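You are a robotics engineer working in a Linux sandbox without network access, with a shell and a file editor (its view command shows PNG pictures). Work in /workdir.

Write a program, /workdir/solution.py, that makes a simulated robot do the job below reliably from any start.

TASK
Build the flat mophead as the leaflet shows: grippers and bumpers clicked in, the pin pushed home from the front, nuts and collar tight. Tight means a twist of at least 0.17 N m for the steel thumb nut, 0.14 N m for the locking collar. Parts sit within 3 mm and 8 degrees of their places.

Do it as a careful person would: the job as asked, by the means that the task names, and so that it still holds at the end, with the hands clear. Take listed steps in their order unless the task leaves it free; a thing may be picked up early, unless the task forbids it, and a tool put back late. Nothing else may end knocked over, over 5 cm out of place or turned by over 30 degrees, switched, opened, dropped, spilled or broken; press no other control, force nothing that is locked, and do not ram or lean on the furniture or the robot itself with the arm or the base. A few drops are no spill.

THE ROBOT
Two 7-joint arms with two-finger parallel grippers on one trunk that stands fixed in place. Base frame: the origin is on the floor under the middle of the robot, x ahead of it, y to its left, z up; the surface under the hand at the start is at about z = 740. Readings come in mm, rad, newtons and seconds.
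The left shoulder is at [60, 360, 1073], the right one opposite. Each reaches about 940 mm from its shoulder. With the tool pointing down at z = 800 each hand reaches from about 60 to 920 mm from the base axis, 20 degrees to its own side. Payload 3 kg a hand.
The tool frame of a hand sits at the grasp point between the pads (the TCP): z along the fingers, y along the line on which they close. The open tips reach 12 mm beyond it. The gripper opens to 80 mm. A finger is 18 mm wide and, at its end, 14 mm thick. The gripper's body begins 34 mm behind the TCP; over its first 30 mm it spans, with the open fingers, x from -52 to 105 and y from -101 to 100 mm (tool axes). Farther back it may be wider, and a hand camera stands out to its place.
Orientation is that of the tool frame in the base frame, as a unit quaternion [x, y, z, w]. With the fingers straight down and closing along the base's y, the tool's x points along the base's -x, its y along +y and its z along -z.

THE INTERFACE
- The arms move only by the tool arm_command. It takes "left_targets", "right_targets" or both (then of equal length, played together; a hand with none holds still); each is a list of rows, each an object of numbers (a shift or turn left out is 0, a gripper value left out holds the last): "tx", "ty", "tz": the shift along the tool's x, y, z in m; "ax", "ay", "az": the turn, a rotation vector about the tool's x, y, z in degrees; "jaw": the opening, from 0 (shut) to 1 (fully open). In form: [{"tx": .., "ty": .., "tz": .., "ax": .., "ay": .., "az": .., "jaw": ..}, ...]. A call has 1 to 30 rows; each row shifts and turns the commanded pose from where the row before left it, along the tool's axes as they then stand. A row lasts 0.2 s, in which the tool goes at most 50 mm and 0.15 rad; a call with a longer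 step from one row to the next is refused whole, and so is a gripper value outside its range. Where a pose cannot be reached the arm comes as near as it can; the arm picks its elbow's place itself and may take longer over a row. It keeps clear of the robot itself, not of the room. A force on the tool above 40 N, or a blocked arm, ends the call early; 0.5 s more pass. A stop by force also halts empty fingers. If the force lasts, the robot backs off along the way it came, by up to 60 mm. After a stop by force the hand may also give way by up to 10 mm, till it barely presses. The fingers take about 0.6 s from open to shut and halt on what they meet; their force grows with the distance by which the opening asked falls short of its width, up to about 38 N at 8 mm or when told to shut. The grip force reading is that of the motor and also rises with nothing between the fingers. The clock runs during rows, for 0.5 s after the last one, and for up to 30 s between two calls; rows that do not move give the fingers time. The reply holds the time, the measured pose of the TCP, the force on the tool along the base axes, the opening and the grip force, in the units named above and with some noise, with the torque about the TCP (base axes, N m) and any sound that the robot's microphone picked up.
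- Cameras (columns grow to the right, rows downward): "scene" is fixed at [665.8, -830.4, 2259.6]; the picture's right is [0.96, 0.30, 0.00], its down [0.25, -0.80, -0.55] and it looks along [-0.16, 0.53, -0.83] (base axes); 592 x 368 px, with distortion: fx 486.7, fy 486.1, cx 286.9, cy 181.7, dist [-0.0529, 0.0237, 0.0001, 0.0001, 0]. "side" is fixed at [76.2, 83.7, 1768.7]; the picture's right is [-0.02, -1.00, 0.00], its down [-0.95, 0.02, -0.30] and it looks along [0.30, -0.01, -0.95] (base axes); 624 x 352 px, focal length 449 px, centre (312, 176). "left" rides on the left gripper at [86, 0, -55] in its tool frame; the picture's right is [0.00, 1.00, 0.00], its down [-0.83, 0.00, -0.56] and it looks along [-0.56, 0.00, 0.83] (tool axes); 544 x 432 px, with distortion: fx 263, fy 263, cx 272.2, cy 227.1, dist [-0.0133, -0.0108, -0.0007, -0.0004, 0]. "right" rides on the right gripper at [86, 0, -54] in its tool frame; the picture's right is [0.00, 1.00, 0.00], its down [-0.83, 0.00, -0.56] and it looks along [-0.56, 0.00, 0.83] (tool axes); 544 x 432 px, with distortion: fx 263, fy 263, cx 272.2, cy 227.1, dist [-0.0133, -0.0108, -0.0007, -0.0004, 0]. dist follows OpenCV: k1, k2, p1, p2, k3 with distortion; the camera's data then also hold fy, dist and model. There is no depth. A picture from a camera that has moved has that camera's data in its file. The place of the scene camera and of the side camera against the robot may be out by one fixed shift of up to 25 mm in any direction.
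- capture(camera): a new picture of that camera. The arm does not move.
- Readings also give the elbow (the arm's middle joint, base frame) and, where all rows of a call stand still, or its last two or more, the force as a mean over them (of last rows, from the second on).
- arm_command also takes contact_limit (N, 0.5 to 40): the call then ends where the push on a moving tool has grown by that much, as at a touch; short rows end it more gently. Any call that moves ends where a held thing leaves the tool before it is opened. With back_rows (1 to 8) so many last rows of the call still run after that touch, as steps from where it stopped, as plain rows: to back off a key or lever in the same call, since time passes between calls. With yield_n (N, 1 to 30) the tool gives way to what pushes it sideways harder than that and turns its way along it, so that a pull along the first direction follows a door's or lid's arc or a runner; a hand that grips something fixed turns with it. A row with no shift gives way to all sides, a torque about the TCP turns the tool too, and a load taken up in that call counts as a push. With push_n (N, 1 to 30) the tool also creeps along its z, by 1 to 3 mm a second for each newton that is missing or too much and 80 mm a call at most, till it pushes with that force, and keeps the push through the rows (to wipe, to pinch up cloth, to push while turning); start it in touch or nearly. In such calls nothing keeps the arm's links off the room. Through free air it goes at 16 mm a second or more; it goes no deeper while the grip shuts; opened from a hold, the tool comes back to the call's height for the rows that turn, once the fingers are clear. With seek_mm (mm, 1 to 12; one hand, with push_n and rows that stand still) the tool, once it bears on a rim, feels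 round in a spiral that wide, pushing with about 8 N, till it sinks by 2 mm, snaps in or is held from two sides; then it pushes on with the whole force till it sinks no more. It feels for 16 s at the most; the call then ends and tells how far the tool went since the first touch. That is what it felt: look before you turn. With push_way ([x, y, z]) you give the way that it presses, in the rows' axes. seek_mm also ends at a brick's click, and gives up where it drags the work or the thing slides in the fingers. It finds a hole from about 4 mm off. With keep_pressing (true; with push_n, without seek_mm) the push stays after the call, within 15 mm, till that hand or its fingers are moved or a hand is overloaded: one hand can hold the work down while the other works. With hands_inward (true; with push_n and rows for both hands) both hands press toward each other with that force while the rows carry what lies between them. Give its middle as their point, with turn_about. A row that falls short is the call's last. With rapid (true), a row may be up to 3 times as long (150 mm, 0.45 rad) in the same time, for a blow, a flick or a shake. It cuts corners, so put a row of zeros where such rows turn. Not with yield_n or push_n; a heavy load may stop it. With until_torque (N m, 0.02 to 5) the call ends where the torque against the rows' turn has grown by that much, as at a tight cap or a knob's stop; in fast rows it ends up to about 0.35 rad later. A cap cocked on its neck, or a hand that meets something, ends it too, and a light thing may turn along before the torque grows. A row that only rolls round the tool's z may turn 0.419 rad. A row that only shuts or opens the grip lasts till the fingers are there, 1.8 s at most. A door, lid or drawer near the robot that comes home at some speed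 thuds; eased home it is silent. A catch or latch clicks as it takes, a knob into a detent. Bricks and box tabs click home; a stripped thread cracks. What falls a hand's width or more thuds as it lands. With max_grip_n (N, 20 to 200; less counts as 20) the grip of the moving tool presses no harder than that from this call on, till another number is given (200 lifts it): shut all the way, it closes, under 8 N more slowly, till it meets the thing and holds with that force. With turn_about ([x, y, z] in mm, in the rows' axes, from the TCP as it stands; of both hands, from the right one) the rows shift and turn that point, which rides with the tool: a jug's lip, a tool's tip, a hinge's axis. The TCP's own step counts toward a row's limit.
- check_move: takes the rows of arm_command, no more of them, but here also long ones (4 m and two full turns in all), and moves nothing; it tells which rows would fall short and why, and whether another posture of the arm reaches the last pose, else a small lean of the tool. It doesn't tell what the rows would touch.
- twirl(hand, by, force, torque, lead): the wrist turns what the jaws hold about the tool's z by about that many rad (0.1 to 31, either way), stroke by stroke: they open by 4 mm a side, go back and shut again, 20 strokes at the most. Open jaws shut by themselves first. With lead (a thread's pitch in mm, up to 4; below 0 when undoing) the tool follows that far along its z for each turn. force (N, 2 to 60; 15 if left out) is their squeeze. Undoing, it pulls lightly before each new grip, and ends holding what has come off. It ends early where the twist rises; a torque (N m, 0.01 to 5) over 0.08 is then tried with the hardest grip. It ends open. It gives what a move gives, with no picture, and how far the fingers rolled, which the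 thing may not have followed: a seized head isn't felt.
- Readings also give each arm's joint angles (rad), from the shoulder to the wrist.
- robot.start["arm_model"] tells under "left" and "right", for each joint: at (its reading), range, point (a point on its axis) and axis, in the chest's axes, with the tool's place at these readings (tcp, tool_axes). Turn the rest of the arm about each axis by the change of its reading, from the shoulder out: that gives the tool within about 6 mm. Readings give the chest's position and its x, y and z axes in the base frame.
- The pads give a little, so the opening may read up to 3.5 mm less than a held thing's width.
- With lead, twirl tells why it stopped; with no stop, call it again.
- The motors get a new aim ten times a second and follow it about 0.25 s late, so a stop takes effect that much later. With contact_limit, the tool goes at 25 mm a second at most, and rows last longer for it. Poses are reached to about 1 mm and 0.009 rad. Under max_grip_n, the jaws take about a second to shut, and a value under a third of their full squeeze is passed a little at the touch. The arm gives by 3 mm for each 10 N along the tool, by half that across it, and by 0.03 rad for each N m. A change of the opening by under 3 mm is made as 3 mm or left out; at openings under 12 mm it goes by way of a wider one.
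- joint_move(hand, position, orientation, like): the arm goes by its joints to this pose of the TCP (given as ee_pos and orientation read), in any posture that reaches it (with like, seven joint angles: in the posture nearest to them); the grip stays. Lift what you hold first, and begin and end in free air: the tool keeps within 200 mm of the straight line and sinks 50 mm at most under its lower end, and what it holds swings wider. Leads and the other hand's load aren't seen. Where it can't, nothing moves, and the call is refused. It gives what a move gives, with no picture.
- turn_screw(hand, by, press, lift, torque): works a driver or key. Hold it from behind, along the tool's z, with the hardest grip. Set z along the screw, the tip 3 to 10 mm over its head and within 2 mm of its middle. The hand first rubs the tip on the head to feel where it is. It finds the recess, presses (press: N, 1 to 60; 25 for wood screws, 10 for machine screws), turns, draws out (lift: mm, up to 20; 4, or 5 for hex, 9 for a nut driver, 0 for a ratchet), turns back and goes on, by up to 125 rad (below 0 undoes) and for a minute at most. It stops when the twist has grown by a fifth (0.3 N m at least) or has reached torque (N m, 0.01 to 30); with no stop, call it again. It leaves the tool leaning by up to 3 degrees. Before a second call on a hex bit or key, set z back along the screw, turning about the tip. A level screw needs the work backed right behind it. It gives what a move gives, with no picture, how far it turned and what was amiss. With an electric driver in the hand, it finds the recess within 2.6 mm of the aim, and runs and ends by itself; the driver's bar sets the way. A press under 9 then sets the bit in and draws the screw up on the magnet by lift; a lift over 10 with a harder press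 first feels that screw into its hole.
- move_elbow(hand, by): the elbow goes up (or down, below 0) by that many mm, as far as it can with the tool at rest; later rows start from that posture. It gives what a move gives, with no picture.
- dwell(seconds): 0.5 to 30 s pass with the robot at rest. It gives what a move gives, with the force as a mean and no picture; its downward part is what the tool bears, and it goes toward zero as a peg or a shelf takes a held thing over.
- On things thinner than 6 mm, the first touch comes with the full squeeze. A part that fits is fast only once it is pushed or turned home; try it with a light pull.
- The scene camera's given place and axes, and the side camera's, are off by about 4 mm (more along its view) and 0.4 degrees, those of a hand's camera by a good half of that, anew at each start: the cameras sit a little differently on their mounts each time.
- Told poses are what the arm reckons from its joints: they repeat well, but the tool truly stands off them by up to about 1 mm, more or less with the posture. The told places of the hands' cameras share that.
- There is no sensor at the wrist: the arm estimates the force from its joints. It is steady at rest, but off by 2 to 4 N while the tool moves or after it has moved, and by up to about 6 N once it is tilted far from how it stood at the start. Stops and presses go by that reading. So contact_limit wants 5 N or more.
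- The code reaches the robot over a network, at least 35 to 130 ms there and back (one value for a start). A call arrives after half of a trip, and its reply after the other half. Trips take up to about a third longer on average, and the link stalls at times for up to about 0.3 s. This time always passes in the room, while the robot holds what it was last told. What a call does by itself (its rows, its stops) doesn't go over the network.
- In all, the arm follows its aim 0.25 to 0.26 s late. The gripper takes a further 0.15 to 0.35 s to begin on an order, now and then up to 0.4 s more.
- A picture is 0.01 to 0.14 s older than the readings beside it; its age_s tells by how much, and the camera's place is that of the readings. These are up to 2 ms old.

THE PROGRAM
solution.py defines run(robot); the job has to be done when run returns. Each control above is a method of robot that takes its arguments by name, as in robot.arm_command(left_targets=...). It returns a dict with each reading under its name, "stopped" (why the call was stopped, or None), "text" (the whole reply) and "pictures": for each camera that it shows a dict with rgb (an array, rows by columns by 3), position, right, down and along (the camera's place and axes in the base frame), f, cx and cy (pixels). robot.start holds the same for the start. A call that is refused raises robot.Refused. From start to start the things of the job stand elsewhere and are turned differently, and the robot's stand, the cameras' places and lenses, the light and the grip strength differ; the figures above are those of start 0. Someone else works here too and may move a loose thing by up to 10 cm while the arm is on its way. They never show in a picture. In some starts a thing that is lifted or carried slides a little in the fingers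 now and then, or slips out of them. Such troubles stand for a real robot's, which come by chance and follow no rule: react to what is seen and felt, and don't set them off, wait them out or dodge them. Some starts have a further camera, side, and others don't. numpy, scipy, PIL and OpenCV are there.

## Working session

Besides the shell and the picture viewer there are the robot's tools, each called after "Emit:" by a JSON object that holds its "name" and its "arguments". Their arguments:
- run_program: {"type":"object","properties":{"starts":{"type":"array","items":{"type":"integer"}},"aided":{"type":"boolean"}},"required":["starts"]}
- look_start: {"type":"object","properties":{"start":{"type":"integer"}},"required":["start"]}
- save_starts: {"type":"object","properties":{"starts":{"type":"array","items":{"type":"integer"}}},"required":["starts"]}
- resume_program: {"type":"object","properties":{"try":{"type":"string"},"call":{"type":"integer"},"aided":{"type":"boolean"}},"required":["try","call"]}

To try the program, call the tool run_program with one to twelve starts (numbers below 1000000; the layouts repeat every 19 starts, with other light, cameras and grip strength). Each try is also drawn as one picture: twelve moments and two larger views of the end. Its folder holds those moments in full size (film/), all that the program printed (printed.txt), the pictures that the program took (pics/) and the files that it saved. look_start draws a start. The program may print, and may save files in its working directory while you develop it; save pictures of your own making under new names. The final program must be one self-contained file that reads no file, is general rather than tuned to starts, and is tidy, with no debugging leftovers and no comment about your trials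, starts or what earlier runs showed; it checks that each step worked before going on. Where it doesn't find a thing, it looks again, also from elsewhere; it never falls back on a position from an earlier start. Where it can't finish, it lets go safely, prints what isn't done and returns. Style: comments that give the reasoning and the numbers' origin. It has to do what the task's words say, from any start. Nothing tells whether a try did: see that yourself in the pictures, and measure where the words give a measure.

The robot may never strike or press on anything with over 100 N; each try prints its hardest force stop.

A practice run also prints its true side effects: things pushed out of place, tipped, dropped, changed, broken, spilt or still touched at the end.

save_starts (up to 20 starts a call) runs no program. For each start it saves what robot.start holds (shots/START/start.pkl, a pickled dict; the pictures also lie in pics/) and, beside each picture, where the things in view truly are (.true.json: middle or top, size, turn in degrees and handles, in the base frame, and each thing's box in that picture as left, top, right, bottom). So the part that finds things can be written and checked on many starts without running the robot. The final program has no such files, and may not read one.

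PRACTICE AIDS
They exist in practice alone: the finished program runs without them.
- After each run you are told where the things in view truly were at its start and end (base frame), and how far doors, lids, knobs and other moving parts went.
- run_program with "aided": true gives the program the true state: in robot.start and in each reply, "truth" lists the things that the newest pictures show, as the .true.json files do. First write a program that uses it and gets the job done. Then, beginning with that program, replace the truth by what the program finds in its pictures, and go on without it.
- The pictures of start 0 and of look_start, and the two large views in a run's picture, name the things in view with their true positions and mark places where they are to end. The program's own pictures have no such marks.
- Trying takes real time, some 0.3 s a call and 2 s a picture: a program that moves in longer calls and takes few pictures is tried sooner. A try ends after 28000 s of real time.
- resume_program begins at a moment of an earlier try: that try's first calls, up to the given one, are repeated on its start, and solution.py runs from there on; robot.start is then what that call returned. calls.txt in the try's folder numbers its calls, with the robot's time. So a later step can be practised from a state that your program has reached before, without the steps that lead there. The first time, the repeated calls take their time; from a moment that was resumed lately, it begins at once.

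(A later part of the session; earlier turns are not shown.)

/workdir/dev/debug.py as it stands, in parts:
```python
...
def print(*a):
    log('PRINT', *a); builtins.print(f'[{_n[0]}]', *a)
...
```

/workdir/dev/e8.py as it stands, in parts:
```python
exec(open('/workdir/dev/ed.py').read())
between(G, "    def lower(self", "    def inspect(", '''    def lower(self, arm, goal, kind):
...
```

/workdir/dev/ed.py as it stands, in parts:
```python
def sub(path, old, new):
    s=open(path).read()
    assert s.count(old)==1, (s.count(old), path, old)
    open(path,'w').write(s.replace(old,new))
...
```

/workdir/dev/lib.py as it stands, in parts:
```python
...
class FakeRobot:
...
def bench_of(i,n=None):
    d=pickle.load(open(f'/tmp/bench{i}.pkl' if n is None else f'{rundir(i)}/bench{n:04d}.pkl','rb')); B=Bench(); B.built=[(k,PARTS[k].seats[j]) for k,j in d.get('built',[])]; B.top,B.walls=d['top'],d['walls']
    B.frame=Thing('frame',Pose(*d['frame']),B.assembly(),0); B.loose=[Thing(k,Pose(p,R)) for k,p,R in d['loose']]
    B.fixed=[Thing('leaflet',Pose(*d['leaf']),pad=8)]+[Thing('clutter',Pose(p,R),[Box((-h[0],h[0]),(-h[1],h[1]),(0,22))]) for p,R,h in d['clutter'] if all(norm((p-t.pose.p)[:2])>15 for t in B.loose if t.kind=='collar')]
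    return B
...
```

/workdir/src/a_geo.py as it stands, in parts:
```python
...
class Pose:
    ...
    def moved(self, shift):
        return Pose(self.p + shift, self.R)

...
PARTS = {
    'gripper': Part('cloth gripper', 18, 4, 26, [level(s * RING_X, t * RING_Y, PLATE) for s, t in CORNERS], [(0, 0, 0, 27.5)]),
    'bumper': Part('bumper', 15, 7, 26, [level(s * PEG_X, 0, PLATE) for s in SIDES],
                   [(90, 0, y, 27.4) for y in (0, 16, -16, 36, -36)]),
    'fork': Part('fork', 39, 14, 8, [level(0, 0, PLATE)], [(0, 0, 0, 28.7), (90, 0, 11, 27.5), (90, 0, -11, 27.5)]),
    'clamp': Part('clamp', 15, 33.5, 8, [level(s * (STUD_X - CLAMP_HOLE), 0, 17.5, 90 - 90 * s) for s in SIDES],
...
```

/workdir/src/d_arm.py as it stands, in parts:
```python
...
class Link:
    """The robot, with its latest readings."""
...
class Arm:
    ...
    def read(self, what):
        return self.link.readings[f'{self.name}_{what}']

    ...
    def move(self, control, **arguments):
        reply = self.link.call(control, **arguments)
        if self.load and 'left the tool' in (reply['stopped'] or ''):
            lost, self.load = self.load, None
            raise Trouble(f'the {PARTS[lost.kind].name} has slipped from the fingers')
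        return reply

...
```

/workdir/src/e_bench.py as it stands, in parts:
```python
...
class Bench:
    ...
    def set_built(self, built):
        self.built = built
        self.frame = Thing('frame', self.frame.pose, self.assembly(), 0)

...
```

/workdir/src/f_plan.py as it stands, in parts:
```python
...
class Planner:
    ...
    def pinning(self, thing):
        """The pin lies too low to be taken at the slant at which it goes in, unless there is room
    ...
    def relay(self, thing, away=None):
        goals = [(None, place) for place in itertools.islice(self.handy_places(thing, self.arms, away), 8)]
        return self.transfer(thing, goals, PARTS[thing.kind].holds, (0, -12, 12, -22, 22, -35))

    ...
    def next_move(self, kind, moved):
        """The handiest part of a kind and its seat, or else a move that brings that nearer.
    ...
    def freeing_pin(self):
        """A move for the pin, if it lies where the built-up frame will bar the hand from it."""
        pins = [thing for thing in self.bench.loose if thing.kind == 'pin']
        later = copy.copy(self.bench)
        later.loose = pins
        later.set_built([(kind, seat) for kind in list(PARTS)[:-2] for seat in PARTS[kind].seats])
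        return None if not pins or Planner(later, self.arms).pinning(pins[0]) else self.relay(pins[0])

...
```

```bash
cd /workdir && cat src/a_geo.py
```

```text
import copy
import functools
import itertools
from collections import Counter, namedtuple

import cv2
import numpy as np
from scipy.spatial.transform import Rotation


# ---------------------------------------------------------------------------------------------
# Geometry. Lengths are in mm and angles in degrees, unless a name says otherwise.
# ---------------------------------------------------------------------------------------------

def rot(axis, degrees):
    return cv2.Rodrigues(np.eye(3)['xyz'.index(axis)] * np.radians(degrees))[0]


def turn_of(matrix):
    """The rotation vector of a matrix, in degrees."""
    return np.degrees(Rotation.from_matrix(matrix).as_rotvec())


def wrap(angle, period=360.0):
    return (angle + period / 2) % period - period / 2


def norm(vector):
    return float(np.linalg.norm(vector))


class Pose:
    """A rigid placement: outer = R @ inner + p."""

    def __init__(self, p=(0, 0, 0), R=None):
        self.p = np.array(p, float)
        self.R = np.eye(3) if R is None else np.array(R, float)

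    def __matmul__(self, other):
        return Pose(self.R @ other.p + self.p, self.R @ other.R)

    def __call__(self, points):
        return np.asarray(points, float) @ self.R.T + self.p

    def __repr__(self):
        return f'({self.p[0]:.1f}, {self.p[1]:.1f}, {self.p[2]:.1f}; yaw {self.yaw:.1f}, lean {self.lean:.1f})'

    @property
    def inv(self):
        return Pose(-self.R.T @ self.p, self.R.T)

    @property
    def yaw(self):
        """Taken from the y axis, which stays level when a tool tilts forward."""
        return float(np.degrees(np.arctan2(-self.R[0, 1], self.R[1, 1])))

    @property
    def lean(self):
        return float(np.degrees(np.arccos(min(1.0, abs(self.R[2, 2])))))

    def moved(self, shift):
        return Pose(self.p + shift, self.R)

    def raised(self, by):
        return self.moved((0, 0, by))

    def at_height(self, z):
        return Pose((*self.p[:2], z), self.R)

    def nudged(self, by):
        """Shifted by by[:3] and turned by by[3:], both in its own axes."""
        return self @ Pose(by[:3], cv2.Rodrigues(np.radians(by[3:6]))[0])

    def to(self, other):
        """The nudge that takes this pose to the other."""
        step = self.inv @ other
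        return np.r_[step.p, turn_of(step.R)]


def level(x, y, z, yaw=0.0):
    return Pose((x, y, z), rot('z', yaw))


def downward(p, yaw=0.0, tilt=0.0):
    """A tool pose with the fingers down, tilted away from the camera's side by tilt."""
    return Pose(p, rot('z', yaw) @ rot('y', 180 - tilt))


def spaced(lo, hi, step):
    count = max(1, int(round((hi - lo) / step)))
    return lo + (np.arange(count) + 0.5) * (hi - lo) / count


class Box:
    """A box along a part's axes. The tone names its colour; drawn tells if its edges are matched."""

    def __init__(self, x, y, z, tone='grey', drawn=True):
        self.lo, self.hi = np.sort(np.array([x, y, z], float), axis=1).T
        self.tone, self.drawn = tone, drawn

    def enter(self, eye, rays, grow=0.0):
        """How far along each ray the solid begins (inf for a miss)."""
        rays = np.where(np.abs(rays) < 1e-9, 1e-9, rays)
        a, b = (self.lo - grow - eye) / rays, (self.hi + grow - eye) / rays
        near, far = np.minimum(a, b).max(1), np.maximum(a, b).min(1)
        return np.where((near < far) & (far > 0), near, np.inf)

    def distance(self, points):
        out = np.maximum(self.lo - points, points - self.hi)
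        return np.linalg.norm(np.maximum(out, 0), axis=1) + np.minimum(out.max(1), 0)

    @property
    def corners(self):
        return mesh(*zip(self.lo, self.hi))

    def outline(self, eye, step):
        """Points along the edges, and the edges' directions there."""
        points, tangents = [], []
        for k in range(3):
            i, j = (k + 1) % 3, (k + 2) % 3
            along = spaced(self.lo[k], self.hi[k], step)
            for a, b in itertools.product((self.lo, self.hi), repeat=2):
                edge = np.empty((len(along), 3))
                edge[:, i], edge[:, j], edge[:, k] = a[i], b[j], along
                points.append(edge)
                tangents.append(np.tile(np.eye(3)[k], (len(along), 1)))
        return np.vstack(points), np.vstack(tangents)


class Round:
    """A cylinder along one of a part's axes; with a bore it is a tube."""

    def __init__(self, axis, at, radius, span, tone='grey', drawn=True, bore=0.0):
        self.k = 'xyz'.index(axis)
        self.across = [i for i in range(3) if i != self.k]
        self.at, self.radius, self.span = np.array(at, float), radius, np.sort(span)
        self.tone, self.drawn, self.bore = tone, drawn, bore

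    def _within(self, eye, rays, radius):
        e, d = eye[self.across] - self.at, rays[:, self.across]
        a, b = (d * d).sum(1) + 1e-12, d @ e
        root = np.sqrt(np.maximum(b * b - a * (e @ e - radius * radius), 0))
        return (-b - root) / a, (-b + root) / a

    def enter(self, eye, rays, grow=0.0):
        d = np.where(np.abs(rays[:, self.k]) < 1e-9, 1e-9, rays[:, self.k])
        a, b = (self.span[0] - grow - eye[self.k]) / d, (self.span[1] + grow - eye[self.k]) / d
        near, far = self._within(eye, rays, self.radius + grow)
        near, far = np.maximum(near, np.minimum(a, b)), np.minimum(far, np.maximum(a, b))
        if self.bore:
            first, last = self._within(eye, rays, self.bore - grow)
            near = np.where((first < near) & (near < last), last, near)
        return np.where((near < far) & (far > 0), near, np.inf)

    def _lift(self, across, along):
        points = np.empty((len(across), 3))
        points[:, self.across], points[:, self.k] = across, along
        return points

    def rims(self, step):
        points, tangents = [], []
        for radius in filter(None, (self.radius, self.bore)):
            angle = spaced(0, 2 * np.pi, min(step / radius, 0.5))
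            ring = np.c_[np.cos(angle), np.sin(angle)]
            for end in self.span:
                points.append(self._lift(self.at + radius * ring, end))
                tangents.append(self._lift(ring[:, ::-1] * [-1, 1], 0))
        return points, tangents

    def outline(self, eye, step):
        """The rims, and the two lines along which the eye's rays graze the side."""
        points, tangents = self.rims(step)
        e = eye[self.across] - self.at
        half = np.arccos(min(1.0, self.radius / (np.hypot(*e) + 1e-9)))
        along = spaced(*self.span, step)
        for angle in np.arctan2(e[1], e[0]) + np.array([-half, half]):
            graze = self.at + self.radius * np.array([np.cos(angle), np.sin(angle)])
            points.append(self._lift(np.tile(graze, (len(along), 1)), along))
            tangents.append(self._lift(np.zeros((len(along), 2)), 1))
        return np.vstack(points), np.vstack(tangents)


class Hole(Round):
    """A narrow bore, of which only the mouths are seen."""

    def __init__(self, axis, at, radius, span):
        super().__init__(axis, at, radius, span, 'hole')

    def enter(self, eye, rays, grow=0.0):
        return np.full(len(rays), np.inf)

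    def outline(self, eye, step):
        return tuple(map(np.vstack, self.rims(step / 2)))


class Placed:
    """A solid of one part, as it sits on another."""

    def __init__(self, solid, pose, drawn):
        self.solid, self.pose, self.back = solid, pose, pose.inv
        self.tone, self.drawn = solid.tone, solid.drawn and drawn

    def enter(self, eye, rays, grow=0.0):
        return self.solid.enter(self.back(eye), rays @ self.pose.R, grow)

    def outline(self, eye, step):
        points, tangents = self.solid.outline(self.back(eye), step)
        return self.pose(points), tangents @ self.pose.R.T


def first_hit(solids, eye, rays, grow=0.0):
    """How far along each ray the nearest solid lies, and which one that is."""
    depth = np.array([solid.enter(eye, rays, grow) for solid in solids])
    return depth.min(0), depth.argmin(0)


def mesh(*axes):
    return np.stack(np.meshgrid(*axes, indexing='ij'), -1).reshape(-1, len(axes))


def skin(shape, pose, step):
    """Points on a shape's edges and on the faces that show from above, with their tones."""
    eye = pose.inv(pose.p + (0, 1, 1e5))
    edges = [pose(solid.outline(eye, step)[0]) for solid in shape]
    which = np.concatenate([np.full(len(edge), k) for k, edge in enumerate(edges)])
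    edges = np.vstack(edges)
    rays = pose.inv(mesh(*(spaced(lo, hi, step) for lo, hi in zip(edges.min(0)[:2], edges.max(0))), pose.p[2:])) - eye
    depth, hit = first_hit(shape, eye, rays)
    met = np.isfinite(depth)
    tones = np.array([solid.tone for solid in shape])[np.r_[which, hit[met]]]
    return np.vstack([edges, pose(eye + rays[met] * depth[met, None])]), tones


# ---------------------------------------------------------------------------------------------
# The parts, as measured in close pictures. Each has its origin under its middle, as it stands
# on the table. The frame's x runs along it, and its y points to the back.
# ---------------------------------------------------------------------------------------------

TABLE = 740.0               # as the task gives it; every descent is guarded by force
SIDES = (1, -1)
ROUND = ('gripper', 'nut', 'collar')
CORNERS = tuple(itertools.product(SIDES, SIDES))
PLATE = 10.0                # the frame's thickness
BLOCK_TOP = 24.0            # the top of the blocks that carry the studs
STUD_X, STUD_TOP = 64.0, 51.0
RING_X, RING_Y, RING_TOP = 124.0, 24.0, 14.0
PEG_X, PEG_Y, PEG_TOP = 176.0, 26.0, 17.0
CLAMP_HOLE = 12.5           # from the clamp's middle
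CHEEK, FORK_TOP, FORK_FLOOR, FORK_HOLE = 14.4, 44.8, 18.5, 34.0
SOCKET_TOP = 95.5
PIN_HEAD, PIN_SHAFT = 17.3, 32.2    # the pin's origin is on its axis, under the head; x to the tip

SHAPES = {
    'frame': [Box((-190, 190), (-45, 45), (0, PLATE), drawn=False)]
    + [Box((s * 42.15, s * 77.85), (-9.85, 9.85), (PLATE, BLOCK_TOP - 0.1), 'black') for s in SIDES]
    + [Round('z', (s * STUD_X, 0), 3, (BLOCK_TOP - 0.1, STUD_TOP), drawn=False) for s in SIDES]
    + [Round('z', (s * RING_X, t * RING_Y), 14.4, (PLATE, RING_TOP), 'black', bore=10.65) for s, t in CORNERS]
    + [Box((s * 22.6, s * 37.85), (t * 5.6, t * 9.9), (PLATE, BLOCK_TOP - 0.1), 'black') for s, t in CORNERS]
    + [Round('z', (s * PEG_X, t * PEG_Y), 4, (PLATE, PEG_TOP), drawn=False) for s, t in CORNERS],
    'gripper': [Round('z', (0, 0), 14.3, (5.5, 14.2), 'blue'), Round('z', (0, 0), 10, (0, 5.5), 'blue', drawn=False)],
    'bumper': [Box((-13.85, 13.85), (-46.8, 46.8), (0.4, 14.9), 'yellow')],
    'fork': [Box((-21.65, 21.65), (-14.2, 14.2), (0.3, 17), 'green'), Round('x', (0, 8.9), 4.8, (-37.1, 37.1), 'green')]
    + [Box((-13.8, 13.8), (s * 7.5, s * CHEEK), (17, FORK_TOP - 0.2), 'green') for s in SIDES]
    + [Hole('y', (0, FORK_HOLE), 4.5, (s * 7.5, s * CHEEK)) for s in SIDES],
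    'clamp': [Box((-26.3, 26.3), (-14.35, 14.35), (0, 16.8)), Hole('z', (CLAMP_HOLE, 0), 3.75, (6, 16.8))],
    'nut': [Round('z', (0, 0), 12, (4, 13.9)), Hole('z', (0, 0), 3.25, (4, 13.9))],
    'socket': [Box((-11.8, 11.8), (-6.85, 6.85), (0, 33.3), 'black'), Hole('y', (0, 15.4), 4.35, (-6.85, 6.85)),
               Round('z', (0, 0), 15.7, (33.3, 77.8), 'black'), Round('z', (0, 0), 13.9, (77.8, 95), 'black')],
    'pin': [Round('x', (0, 0), 7.2, (-PIN_HEAD, 0), 'red'), Round('x', (0, 0), 3.95, (0, PIN_SHAFT - 0.5))],
    'collar': [Round('z', (0, 0), 19.65, (0.2, 21.7), 'red', bore=15.2)],
    # An A3 board that leans back by 27 degrees on a prop; its origin is under the middle of its foot.
    'leaflet': [Placed(Box((-210, 210), (0, 4), (0, 297)), Pose(R=rot('x', -27)), False),
                Box((-210, 210), (10, 193), (0, 5), drawn=False)],
}


# height: of the TCP over the part's base (the pin's axis); it keeps the tips 2 to 3 mm off what lies below.
# entry: how deep the part goes in. push: in N; a click takes up to 22. seats: its places in the frame's axes.
# holds: the hand's yaw and place on the part, and the width that the jaws then read; the best comes first.
# The order of the parts is the leaflet's.
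Part = namedtuple('Part', 'name height entry push seats holds')
PARTS = {
    'gripper': Part('cloth gripper', 18, 4, 26, [level(s * RING_X, t * RING_Y, PLATE) for s, t in CORNERS], [(0, 0, 0, 27.5)]),
    'bumper': Part('bumper', 15, 7, 26, [level(s * PEG_X, 0, PLATE) for s in SIDES],
                   [(90, 0, y, 27.4) for y in (0, 16, -16, 36, -36)]),
    'fork': Part('fork', 39, 14, 8, [level(0, 0, PLATE)], [(0, 0, 0, 28.7), (90, 0, 11, 27.5), (90, 0, -11, 27.5)]),
    'clamp': Part('clamp', 15, 33.5, 8, [level(s * (STUD_X - CLAMP_HOLE), 0, 17.5, 90 - 90 * s) for s in SIDES],
                  [(yaw, x, 0, 28.5) for x in (0, 14, -14) for yaw in (0, 180)] + [(yaw, 0, 0, 52.4) for yaw in (90, 270)]),
    'nut': Part('thumb nut', 15.5, 10.5, 8, [level(s * STUD_X, 0, 34.5) for s in SIDES], [(0, 0, 0, 23.8)]),
    'socket': Part('socket', 72, 26.5, 8, [level(0, 0, PLATE + FORK_FLOOR)], [(yaw, 0, 0, 31.7) for yaw in range(0, 180, 30)]),
    'pin': Part('pin', 6.7, PIN_SHAFT, 13, [level(0, -CHEEK, PLATE + FORK_HOLE, 90)], [(180, 0, 0, 13.5), (0, 0, 0, 13.5)]),
    'collar': Part('collar', 19, 9.5, 8, [level(0, 0, 106)], [(0, 0, 0, 38.9)]),
}
FORK_SEAT, SOCKET_SEAT, PIN_SEAT = (PARTS[kind].seats[0] for kind in ('fork', 'socket', 'pin'))
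CLICKED = {'gripper': 14.2, 'bumper': 14.9}     # the parts that click in, and their heights

# length: how far the part is screwed down. height: of the TCP over its final base, such that the pads
# have it all the way. tight: the task's least twist in N m.
Thread = namedtuple('Thread', 'pitch length height tight')
THREADS = {'nut': Thread(1.0, 6.0, 17, 0.17), 'collar': Thread(3.0, 8.5, 20, 0.14)}


def fingers(width):
    """The fingers at an opening, in tool axes: the pad with its holder, and the stem above."""
    return [Box(x, (s * (width / 2 + lo), s * (width / 2 + hi)), z)
            for s in SIDES for x, lo, hi, z in (((-9, 9), 0, 14.5, (-6, 10.5)), ((-10.5, 10.5), 9, 21, (-18, -4)),
                                                ((-10.5, 10.5), 12, 27, (-40, -18)))]


def hand(width):
    """Fingers, body, the box at its back and the camera with its strut, as they show in the pictures."""
    return fingers(width) + [Box((-21, 21), (-101, 101), (-50, -34)), Box((-32, 32), (-103, 103), (-110, -44)),
                             Box((-52, -31), (-18, 18), (-82, -36)), Box((72, 106), (-46, 46), (-88, -44)),
                             Box((30, 75), (-20, 20), (-100, -66))]


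HAND_CORNERS = np.vstack([box.corners for box in hand(80)])
TIPS = 12.4     # how far the shut tips reach beyond the TCP
```

```bash
cd /workdir && cat dev/w2.py; cat dev/ed.py; cat dev/st.py; ls /tmp/bench*.pkl | wc -l; nproc
```

```text
exec(open('/workdir/dev/lib.py').read())
import time
def tilt_of(P): return round(np.degrees(np.arcsin(-P.R[2,0])))
def tell(p):
    off=norm(p.grip((0,0,6))[:2])
    return f'{p.thing.kind[:2]}{p.arm.name[0].upper()}{p.cost:.0f}'+(f'/t{tilt_of(p.start@p.grip)}' if tilt_of(p.start@p.grip) else '')+(f'/o{off:.0f}' if off>9 else '')+('/w' if p.width>50 else '')
for i in eval(sys.argv[1]):
    B=bench_of(i); link=Link(FakeRobot(i)); arms=[Arm(link,n) for n in('left','right')]; P=Planner(B,arms); t0=time.time(); out=[]
    r=P.freeing_pin()
    if r: out.append('FREE:'+tell(r)+f'->{r.place.p[0]:.0f},{r.place.p[1]:.0f}'); r.thing.move(r.place)
    for kind,part in PARTS.items():
        for _ in part.seats:
            moved=[]
            for _ in range(4):
                p=P.next_move(kind,moved)
                if not p or p.seat is not None: break
                out.append('RELAY:'+tell(p)+f'->{p.place.p[0]:.0f},{p.place.p[1]:.0f}'); p.thing.move(p.place); moved.append(p.thing)
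            if not p: out.append(f'{kind}:NONE'); B.loose.remove([t for t in B.loose if t.kind==kind][0]); B.set_built(B.built+[(kind,B.open_seats(kind)[0])]); continue
            out.append(tell(p))
            B.loose.remove(p.thing); B.set_built(B.built+[(kind,p.seat)])
    print(i,round(time.time()-t0),' '.join(out),flush=True)
def sub(path, old, new):
    s=open(path).read()
    assert s.count(old)==1, (s.count(old), path, old)
    open(path,'w').write(s.replace(old,new))
def between(path, first, last, new):
    s=open(path).read()
    assert s.count(first)==1, (s.count(first), first)
    a=s.index(first); b=s.index(last,a)
    open(path,'w').write(s[:a]+new+s[b:])
A,B,C,D,E,F,G=[f'/workdir/src/{n}.py' for n in ('a_geo','b_vis','c_find','d_arm','e_bench','f_plan','g_job')]
# summary of the runs of one batch
import sys,re,glob
for d in sorted(glob.glob(f'/workdir/runs/{int(sys.argv[1]):03d}_*'),key=lambda d:int(d.split('start')[1])):
    s=int(d.split('start')[1]); L=open(d+'/log.txt').read().split('\n')
    out=[]
    for k,l in enumerate(L):
        m=re.match(r'\[(\d+) t\d+\] +(.*)',l)
        if not m: continue
        t=m[2]
        if 'left the tool' in t and not t.startswith('PRINT'): out.append(f"{m[1]} SLIP {t.split()[0]} z{float(re.search(r'[(][^,]+, [^,]+, ([0-9.]+)',t)[1])-740:.0f}")
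        elif t.startswith('PRINT') and not re.match(r'PRINT (slide|cpu|The mophead)',t) and 'slipped' not in t: out.append(f'{m[1]} {t[6:].replace("Trouble: ","")[:70]}')
        elif 'passed its limit' in t: out.append(f"{m[1]} 40N {t.split()[0]}")
        elif 'leant' in t: out.append(f"{m[1]} LEANT {t.split()[0]}")
        elif 'blocked' in t: out.append(f"{m[1]} BLOCKED {t.split()[0]}")
    print(s,f'L{s%19}',open(d+'/calls.txt').read().split('\n')[-2].split(' s ')[0],'BUILT' if any('mophead is built' in l for l in L) else 'FAIL','; '.join(out))
19
2
```

```bash
cd /workdir && python3 dev/lg.py 42/145 105 118 'lower|mount|let_go' 260 | grep -v FIT;  python3 dev/lg.py 42/148 34 44 'lower|mount|let_go' 260 | grep -v FIT; python3 dev/lg.py 42/148 80 90 'lower|mount|let_go' 260 | grep -v FIT; python3 dev/lg.py 42/149 68 76 'lower|mount|let_go' 260 | grep -v FIT
```

```text
105 try_routes L 1 (544.8 -137.4 816.5 -46.5 0.6) F[ 1.4 1.4 -0.8] w27.4
107 mount L 2 (545.5 -136.8 780.6 -46.5 0.7) F[ 0.5 1.1 -0.6] w27.4
109 lower L 3 (546.2 -137.7 774.3 -46.5 0.4) F[ 0.2 0.8 -0.9] w27.4
110 lower L 8 {cl: 5} (546.1 -137.7 772.3 -46.5 0.4) F[ 0.3 0.4 -0.8] w27.4 STOP4 touch
111 lower L 4 {push_n: 8.666} (546.1 -137.7 772.2 -46.5 0.3) F[-3.5 4.4 9.2] w27.4
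112 lower L 4 {push_n: 17.333} (546.1 -137.7 772.1 -46.5 0.4) F[-6.2 7.6 17. ] w27.4
113 lower L 8 {push_n: 26} (545.6 -137.7 767.9 -46.5 0.6) F[-0.7 0.4 0.9] w27.8 heard: snap | STOP4 the force on the tool passed its limit at 40 N (the readings are from after the stop)
114 let_go L 1 (545.6 -137.6 767.8 -46.5 0.6) F[ 0 0.4 -0.4] w37.6
115 mount L 7 (545.7 -137.8 817.4 -46.5 0.6) F[ 1.6 0.5 -1.5] w37.6
34 mount L 2 (685.1 207.2 781.4 -50.4 0.3) F[-0.1 0.1 -0.7] w27.6
36 lower L 3 (685.4 207.6 774.2 -50.4 0.7) F[ 0 0.5 -0.7] w27.6
37 lower L 8 {cl: 5} (686.1 207.6 771.3 -50.4 0.6) F[ 0.1 0.3 -0.5] w27.6 STOP5 touch
38 lower L 4 {push_n: 8.666} (686.1 207.6 771.2 -50.4 0.6) F[-5.1 1.7 9.7] w27.6
39 lower L 4 {push_n: 17.333} (686.2 207.6 771.0 -50.4 0.5) F[-9.1 2.9 17.9] w27.6
40 lower L 8 {push_n: 26} (686.3 207.7 767.1 -50.4 0.4) F[0 0.4 0.4] w27.6 heard: snap | STOP3 the force on the tool passed its limit at 40 N (the readings are from after the stop)
41 let_go L 1 (686.5 207.6 766.8 -50.4 0.4) F[-0.2 -0.2 -0.4] w37.6
42 mount L 7 (686.7 208.0 816.4 -50.4 0.4) F[ 1.2 1.3 -0.4] w37.6
80 mount L 2 (615.1 -34.5 779.9 -50.9 0.1) F[-0.1 -0.6 -0.4] w27.6
82 lower L 2 (615.4 -35.3 774.7 -50.6 0.3) F[ 0.1 -0.6 -0.3] w27.6
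83 lower L 8 {cl: 5} (615.1 -34.9 770.6 -50.6 0.3) F[ 0.1 -1.1 -0.8] w27.6 STOP5 touch
84 lower L 4 {push_n: 8.666} (615.1 -34.8 770.5 -50.5 0.1) F[-4.1 2.4 9.6] w27.6
85 lower L 4 {push_n: 17.333} (615.0 -34.7 770.3 -50.5 0.0) F[-8. 5.1 17.1] w27.6
86 lower L 8 {push_n: 26} (614.7 -34.6 767.0 -50.7 0.3) F[ 0.1 -0.4 0.5] w28.0 heard: snap | STOP2 the force on the tool passed its limit at 40 N (the readings are from after the stop)
87 let_go L 1 (614.6 -34.5 766.9 -50.7 0.3) F[ 0.1 -0.2 -0.5] w37.6
88 mount L 7 (615.1 -34.5 816.6 -50.7 0.3) F[-0.5 0.5 -0.8] w37.6
69 lower L 3 (580.6 207.8 774.1 -35.2 0.8) F[-0.1 -1.1 0 ] w27.6
70 lower L 8 {cl: 5} (581.3 208.1 771.9 -35.2 0.8) F[ 0.6 -1. 0.6] w27.6 STOP4 touch
71 lower L 4 {push_n: 8.666} (581.4 208.2 771.8 -35.2 0.4) F[-2.6 -0.2 6.9] w27.6
72 lower L 4 {push_n: 17.333} (581.4 208.2 771.7 -35.2 0.6) F[-6.6 1.2 16.2] w27.6
73 lower L 8 {push_n: 26} (580.8 208.5 768.1 -35.2 0.4) F[-0.8 -1.2 -0.3] w27.6 heard: snap | STOP6 the force on the tool passed its limit at 40 N (the readings are from after the stop)
74 let_go L 1 (580.7 208.6 768.1 -35.2 0.5) F[-0.2 -1.8 0.3] w37.4
75 mount L 6 (580.9 209.0 817.4 -35.2 0.4) F[-0.8 -1.1 -0.3] w37.4
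```

```bash
cd /workdir && cp -r src keep/src_042 && cat > dev/e9.py <<'EOF'
exec(open('/workdir/dev/ed.py').read())
sub(F,"""        return None if not pins or Planner(later, self.arms).pinning(pins[0]) else self.relay(pins[0])""",
"""        later.frame.pad = 15    # work on the frame shifts it by up to 10 mm
        return None if not pins or Planner(later, self.arms).relay(pins[0]) else self.relay(pins[0])""")
EOF
python3 dev/e9.py && cat > dev/z2.py <<'EOF'
exec(open('/workdir/dev/lib.py').read())
import time
rng=np.random.default_rng(0)
for i in eval(sys.argv[1]):
    B=bench_of(i); link=Link(FakeRobot(i)); arms=[Arm(link,n) for n in('left','right')]; P=Planner(B,arms); out=[]
    pin=[t for t in B.loose if t.kind=='pin'][0]
    out.append(str(pin.pose)+' frame '+str(B.frame.pose))
    r=P.freeing_pin()
    if r: out.append(f'FREE {r.arm.name} {r.cost:.0f} ->{r.place.p[0]:.0f},{r.place.p[1]:.0f}'); r.thing.move(r.place)
    B.loose=[t for t in B.loose if t.kind in('pin','collar')]
    B.set_built([(kind, seat) for kind in list(PARTS)[:-2] for seat in PARTS[kind].seats]); f0=B.frame.pose
    for dx,dy in((0,0),(-10,-8),(-10,8),(10,0)):
        B.frame.move(f0.moved((dx,dy,0)))
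        p=P.next_move('pin',[])
        out.append('NONE' if not p else f"{'relay' if p.seat is None else ''}{p.arm.name[0]}{p.cost:.0f}")
    print(i,*out,flush=True)
EOF
cd dev; (python3 z2.py "range(0,10)" > /tmp/a.txt &  python3 z2.py "range(10,19)" > /tmp/b.txt; wait); cat /tmp/a.txt /tmp/b.txt
```

```text
0 (339.1, -70.2, 747.4; yaw -162.5, lean 4.9) frame (452.6, 60.8, 740.0; yaw -90.6, lean 0.0) r7 r7 r7 r7
1 (407.2, 11.7, 749.1; yaw 23.2, lean 2.5) frame (565.1, -13.7, 740.0; yaw -79.9, lean 0.0) l7 r8 l7 l7
2 (433.5, -19.4, 745.1; yaw 126.1, lean 6.1) frame (549.4, 40.8, 740.0; yaw -94.7, lean 0.0) l9 relayr40 l13 l7
3 (395.5, 120.6, 751.7; yaw 19.7, lean 1.8) frame (518.6, 3.1, 740.0; yaw -94.0, lean 0.0) l6 l6 l6 l4
4 (484.0, -53.9, 746.9; yaw 166.4, lean 6.7) frame (608.7, 24.5, 740.0; yaw -89.0, lean 0.0) r6 r6 r6 r6
5 (501.2, 118.4, 750.6; yaw -0.3, lean 9.0) frame (610.7, 60.9, 740.0; yaw -91.5, lean 0.0) l19 l14 l29 l5
6 (497.8, 62.0, 749.0; yaw -28.6, lean 5.1) frame (665.1, 123.8, 740.0; yaw -81.1, lean 0.0) l23 l25 l23 l23
7 (525.3, -100.7, 746.1; yaw -27.0, lean 7.3) frame (643.5, 37.8, 740.0; yaw -87.7, lean 0.0) r5 r5 r5 r5
8 (506.3, 6.1, 746.3; yaw -139.3, lean 7.6) frame (615.4, 56.3, 740.0; yaw -84.6, lean 0.0) l23 r22 r23 l22
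9 (420.2, 32.7, 747.1; yaw 72.2, lean 4.2) frame (551.1, 10.7, 740.0; yaw -90.0, lean 0.0) l5 l10 l21 l5
10 (474.9, 9.6, 748.6; yaw -82.6, lean 18.2) frame (583.2, 37.0, 740.0; yaw -90.0, lean 0.0) FREE right 1 ->462,-408 r3 r3 r3 r3
11 (393.4, -47.2, 748.0; yaw -154.2, lean 5.8) frame (497.2, 7.2, 740.0; yaw -86.1, lean 0.0) r23 r23 r24 r23
12 (394.8, -9.6, 751.9; yaw 1.4, lean 1.5) frame (521.4, -10.2, 740.0; yaw -91.4, lean 0.0) r6 r17 r16 r6
13 (503.6, -51.3, 748.2; yaw 86.8, lean 1.7) frame (598.5, -12.6, 740.0; yaw -93.8, lean 0.0) FREE right 26 ->712,-182 r4 r4 r4 r4
14 (536.0, -46.7, 752.4; yaw 0.7, lean 4.2) frame (652.8, 62.0, 740.0; yaw -95.5, lean 0.0) r7 r7 r7 r7
15 (504.2, 134.3, 749.8; yaw -34.7, lean 7.4) frame (648.7, 86.7, 740.0; yaw -95.4, lean 0.0) l5 l5 l5 l5
16 (471.1, 63.9, 745.3; yaw 46.0, lean 2.8) frame (623.9, 91.3, 740.0; yaw -80.3, lean 0.0) l3 l3 l3 l3
17 (501.4, -7.7, 749.4; yaw -5.3, lean 5.6) frame (643.6, 10.1, 740.0; yaw -89.1, lean 0.0) r6 r6 r7 r6
18 (565.6, -87.7, 745.3; yaw 137.4, lean 11.6) frame (657.4, 17.4, 740.0; yaw -89.9, lean 0.0) r20 r23 r28 r9
```

```bash
cd /workdir && python3 dev/lg.py 42/146 410 600 'PLAN|PRINT|SURVEY|STOP|heard' 330 | grep -v 'touch$' | cut -c1-330 | head -60
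```

```text
417 PRINT Trouble in fitting the socket: the socket has slipped from the fingers.
439 SURVEY frame (601.5 -15.1 740.0 -93.5 0.0) leaf (802.5 22.5 740.0 -96.0 0.0) ((402.5) (-495.0) (510.0)) {1: (535.0)} [(socket (430.0 -302.5 756.5 -83.8 89.0)) (collar (700.7 -100.0 740.0 0.0 0.0)) (pin (502.9 -51.7 747.5 87.7 4.3))] clutter [array([ 619. -276.]) array([491. 12.])]
439 PLAN socket (socket (12.7) right grasp (440.5 -360.9 757.0 -79.9 42.0) w 31.7 seat None tool (488.6 -336.1 799.3 134.1 49.0))
451 PRINT Trouble in fitting the socket: the socket has slipped from the fingers.
474 SURVEY frame (601.4 -15.0 740.0 -93.5 0.0) leaf (802.5 20.0 740.0 -96.0 0.0) ((402.5) (-495.0) (510.0)) {1: (535.0)} [(socket (432.1 -310.9 755.2 -82.4 89.2)) (collar (700.6 -100.0 740.0 0.0 0.0)) (pin (503.7 -51.0 749.7 85.0 6.0))] clutter [array([ 619. -275.]) array([492. 11.]) array([ 654. -484.]) array([ 602. -484.])]
474 PLAN socket None
474 PRINT Trouble in fitting the socket: the part was not found or no hand can get at it.
490 SURVEY frame (601.5 -15.1 740.0 -93.4 0.0) leaf (802.5 22.5 740.0 -96.0 0.0) ((402.5) (-495.0) (510.0)) {1: (535.0)} [(socket (432.0 -311.0 755.4 -81.8 89.2)) (collar (700.7 -100.1 740.0 0.0 0.0)) (pin (503.1 -51.8 747.3 87.7 4.9))] clutter [array([ 618. -276.]) array([492. 12.])]
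490 PLAN socket (socket (12.7) right grasp (444.7 -369.0 756.0 -77.6 42.0) w 31.7 seat None tool (487.0 -311.4 799.3 71.3 48.8))
547 SURVEY frame (601.4 -15.1 740.0 -93.5 0.0) leaf (802.5 20.0 740.0 -96.0 0.0) ((402.5) (-495.0) (510.0)) {1: (535.0)} [(socket (487.7 -310.0 740.0 144.0 0.0)) (collar (700.7 -100.1 740.0 0.0 0.0)) (pin (503.0 -51.7 747.8 87.6 4.5))] clutter [array([ 619. -275.]) array([492. 11.]) array([ 811. -484.]) array([ 595. -484.]) arra
547 PLAN socket (socket (0.8) right grasp (487.7 -310.0 812.0 -36.0 0.0) w 31.7 seat (0.0 0.0 28.5 -0.0 0.0) tool (601.4 -15.1 840.5 86.5 0.0))
571 PLAN pin (pin (31.0) left grasp (502.7 -59.7 755.1 -92.4 0.0) w 13.5 seat (0.0 -14.4 44.0 90.0 0.0) tool (570.3 340.0 754.5 -0.0 1.5))
```

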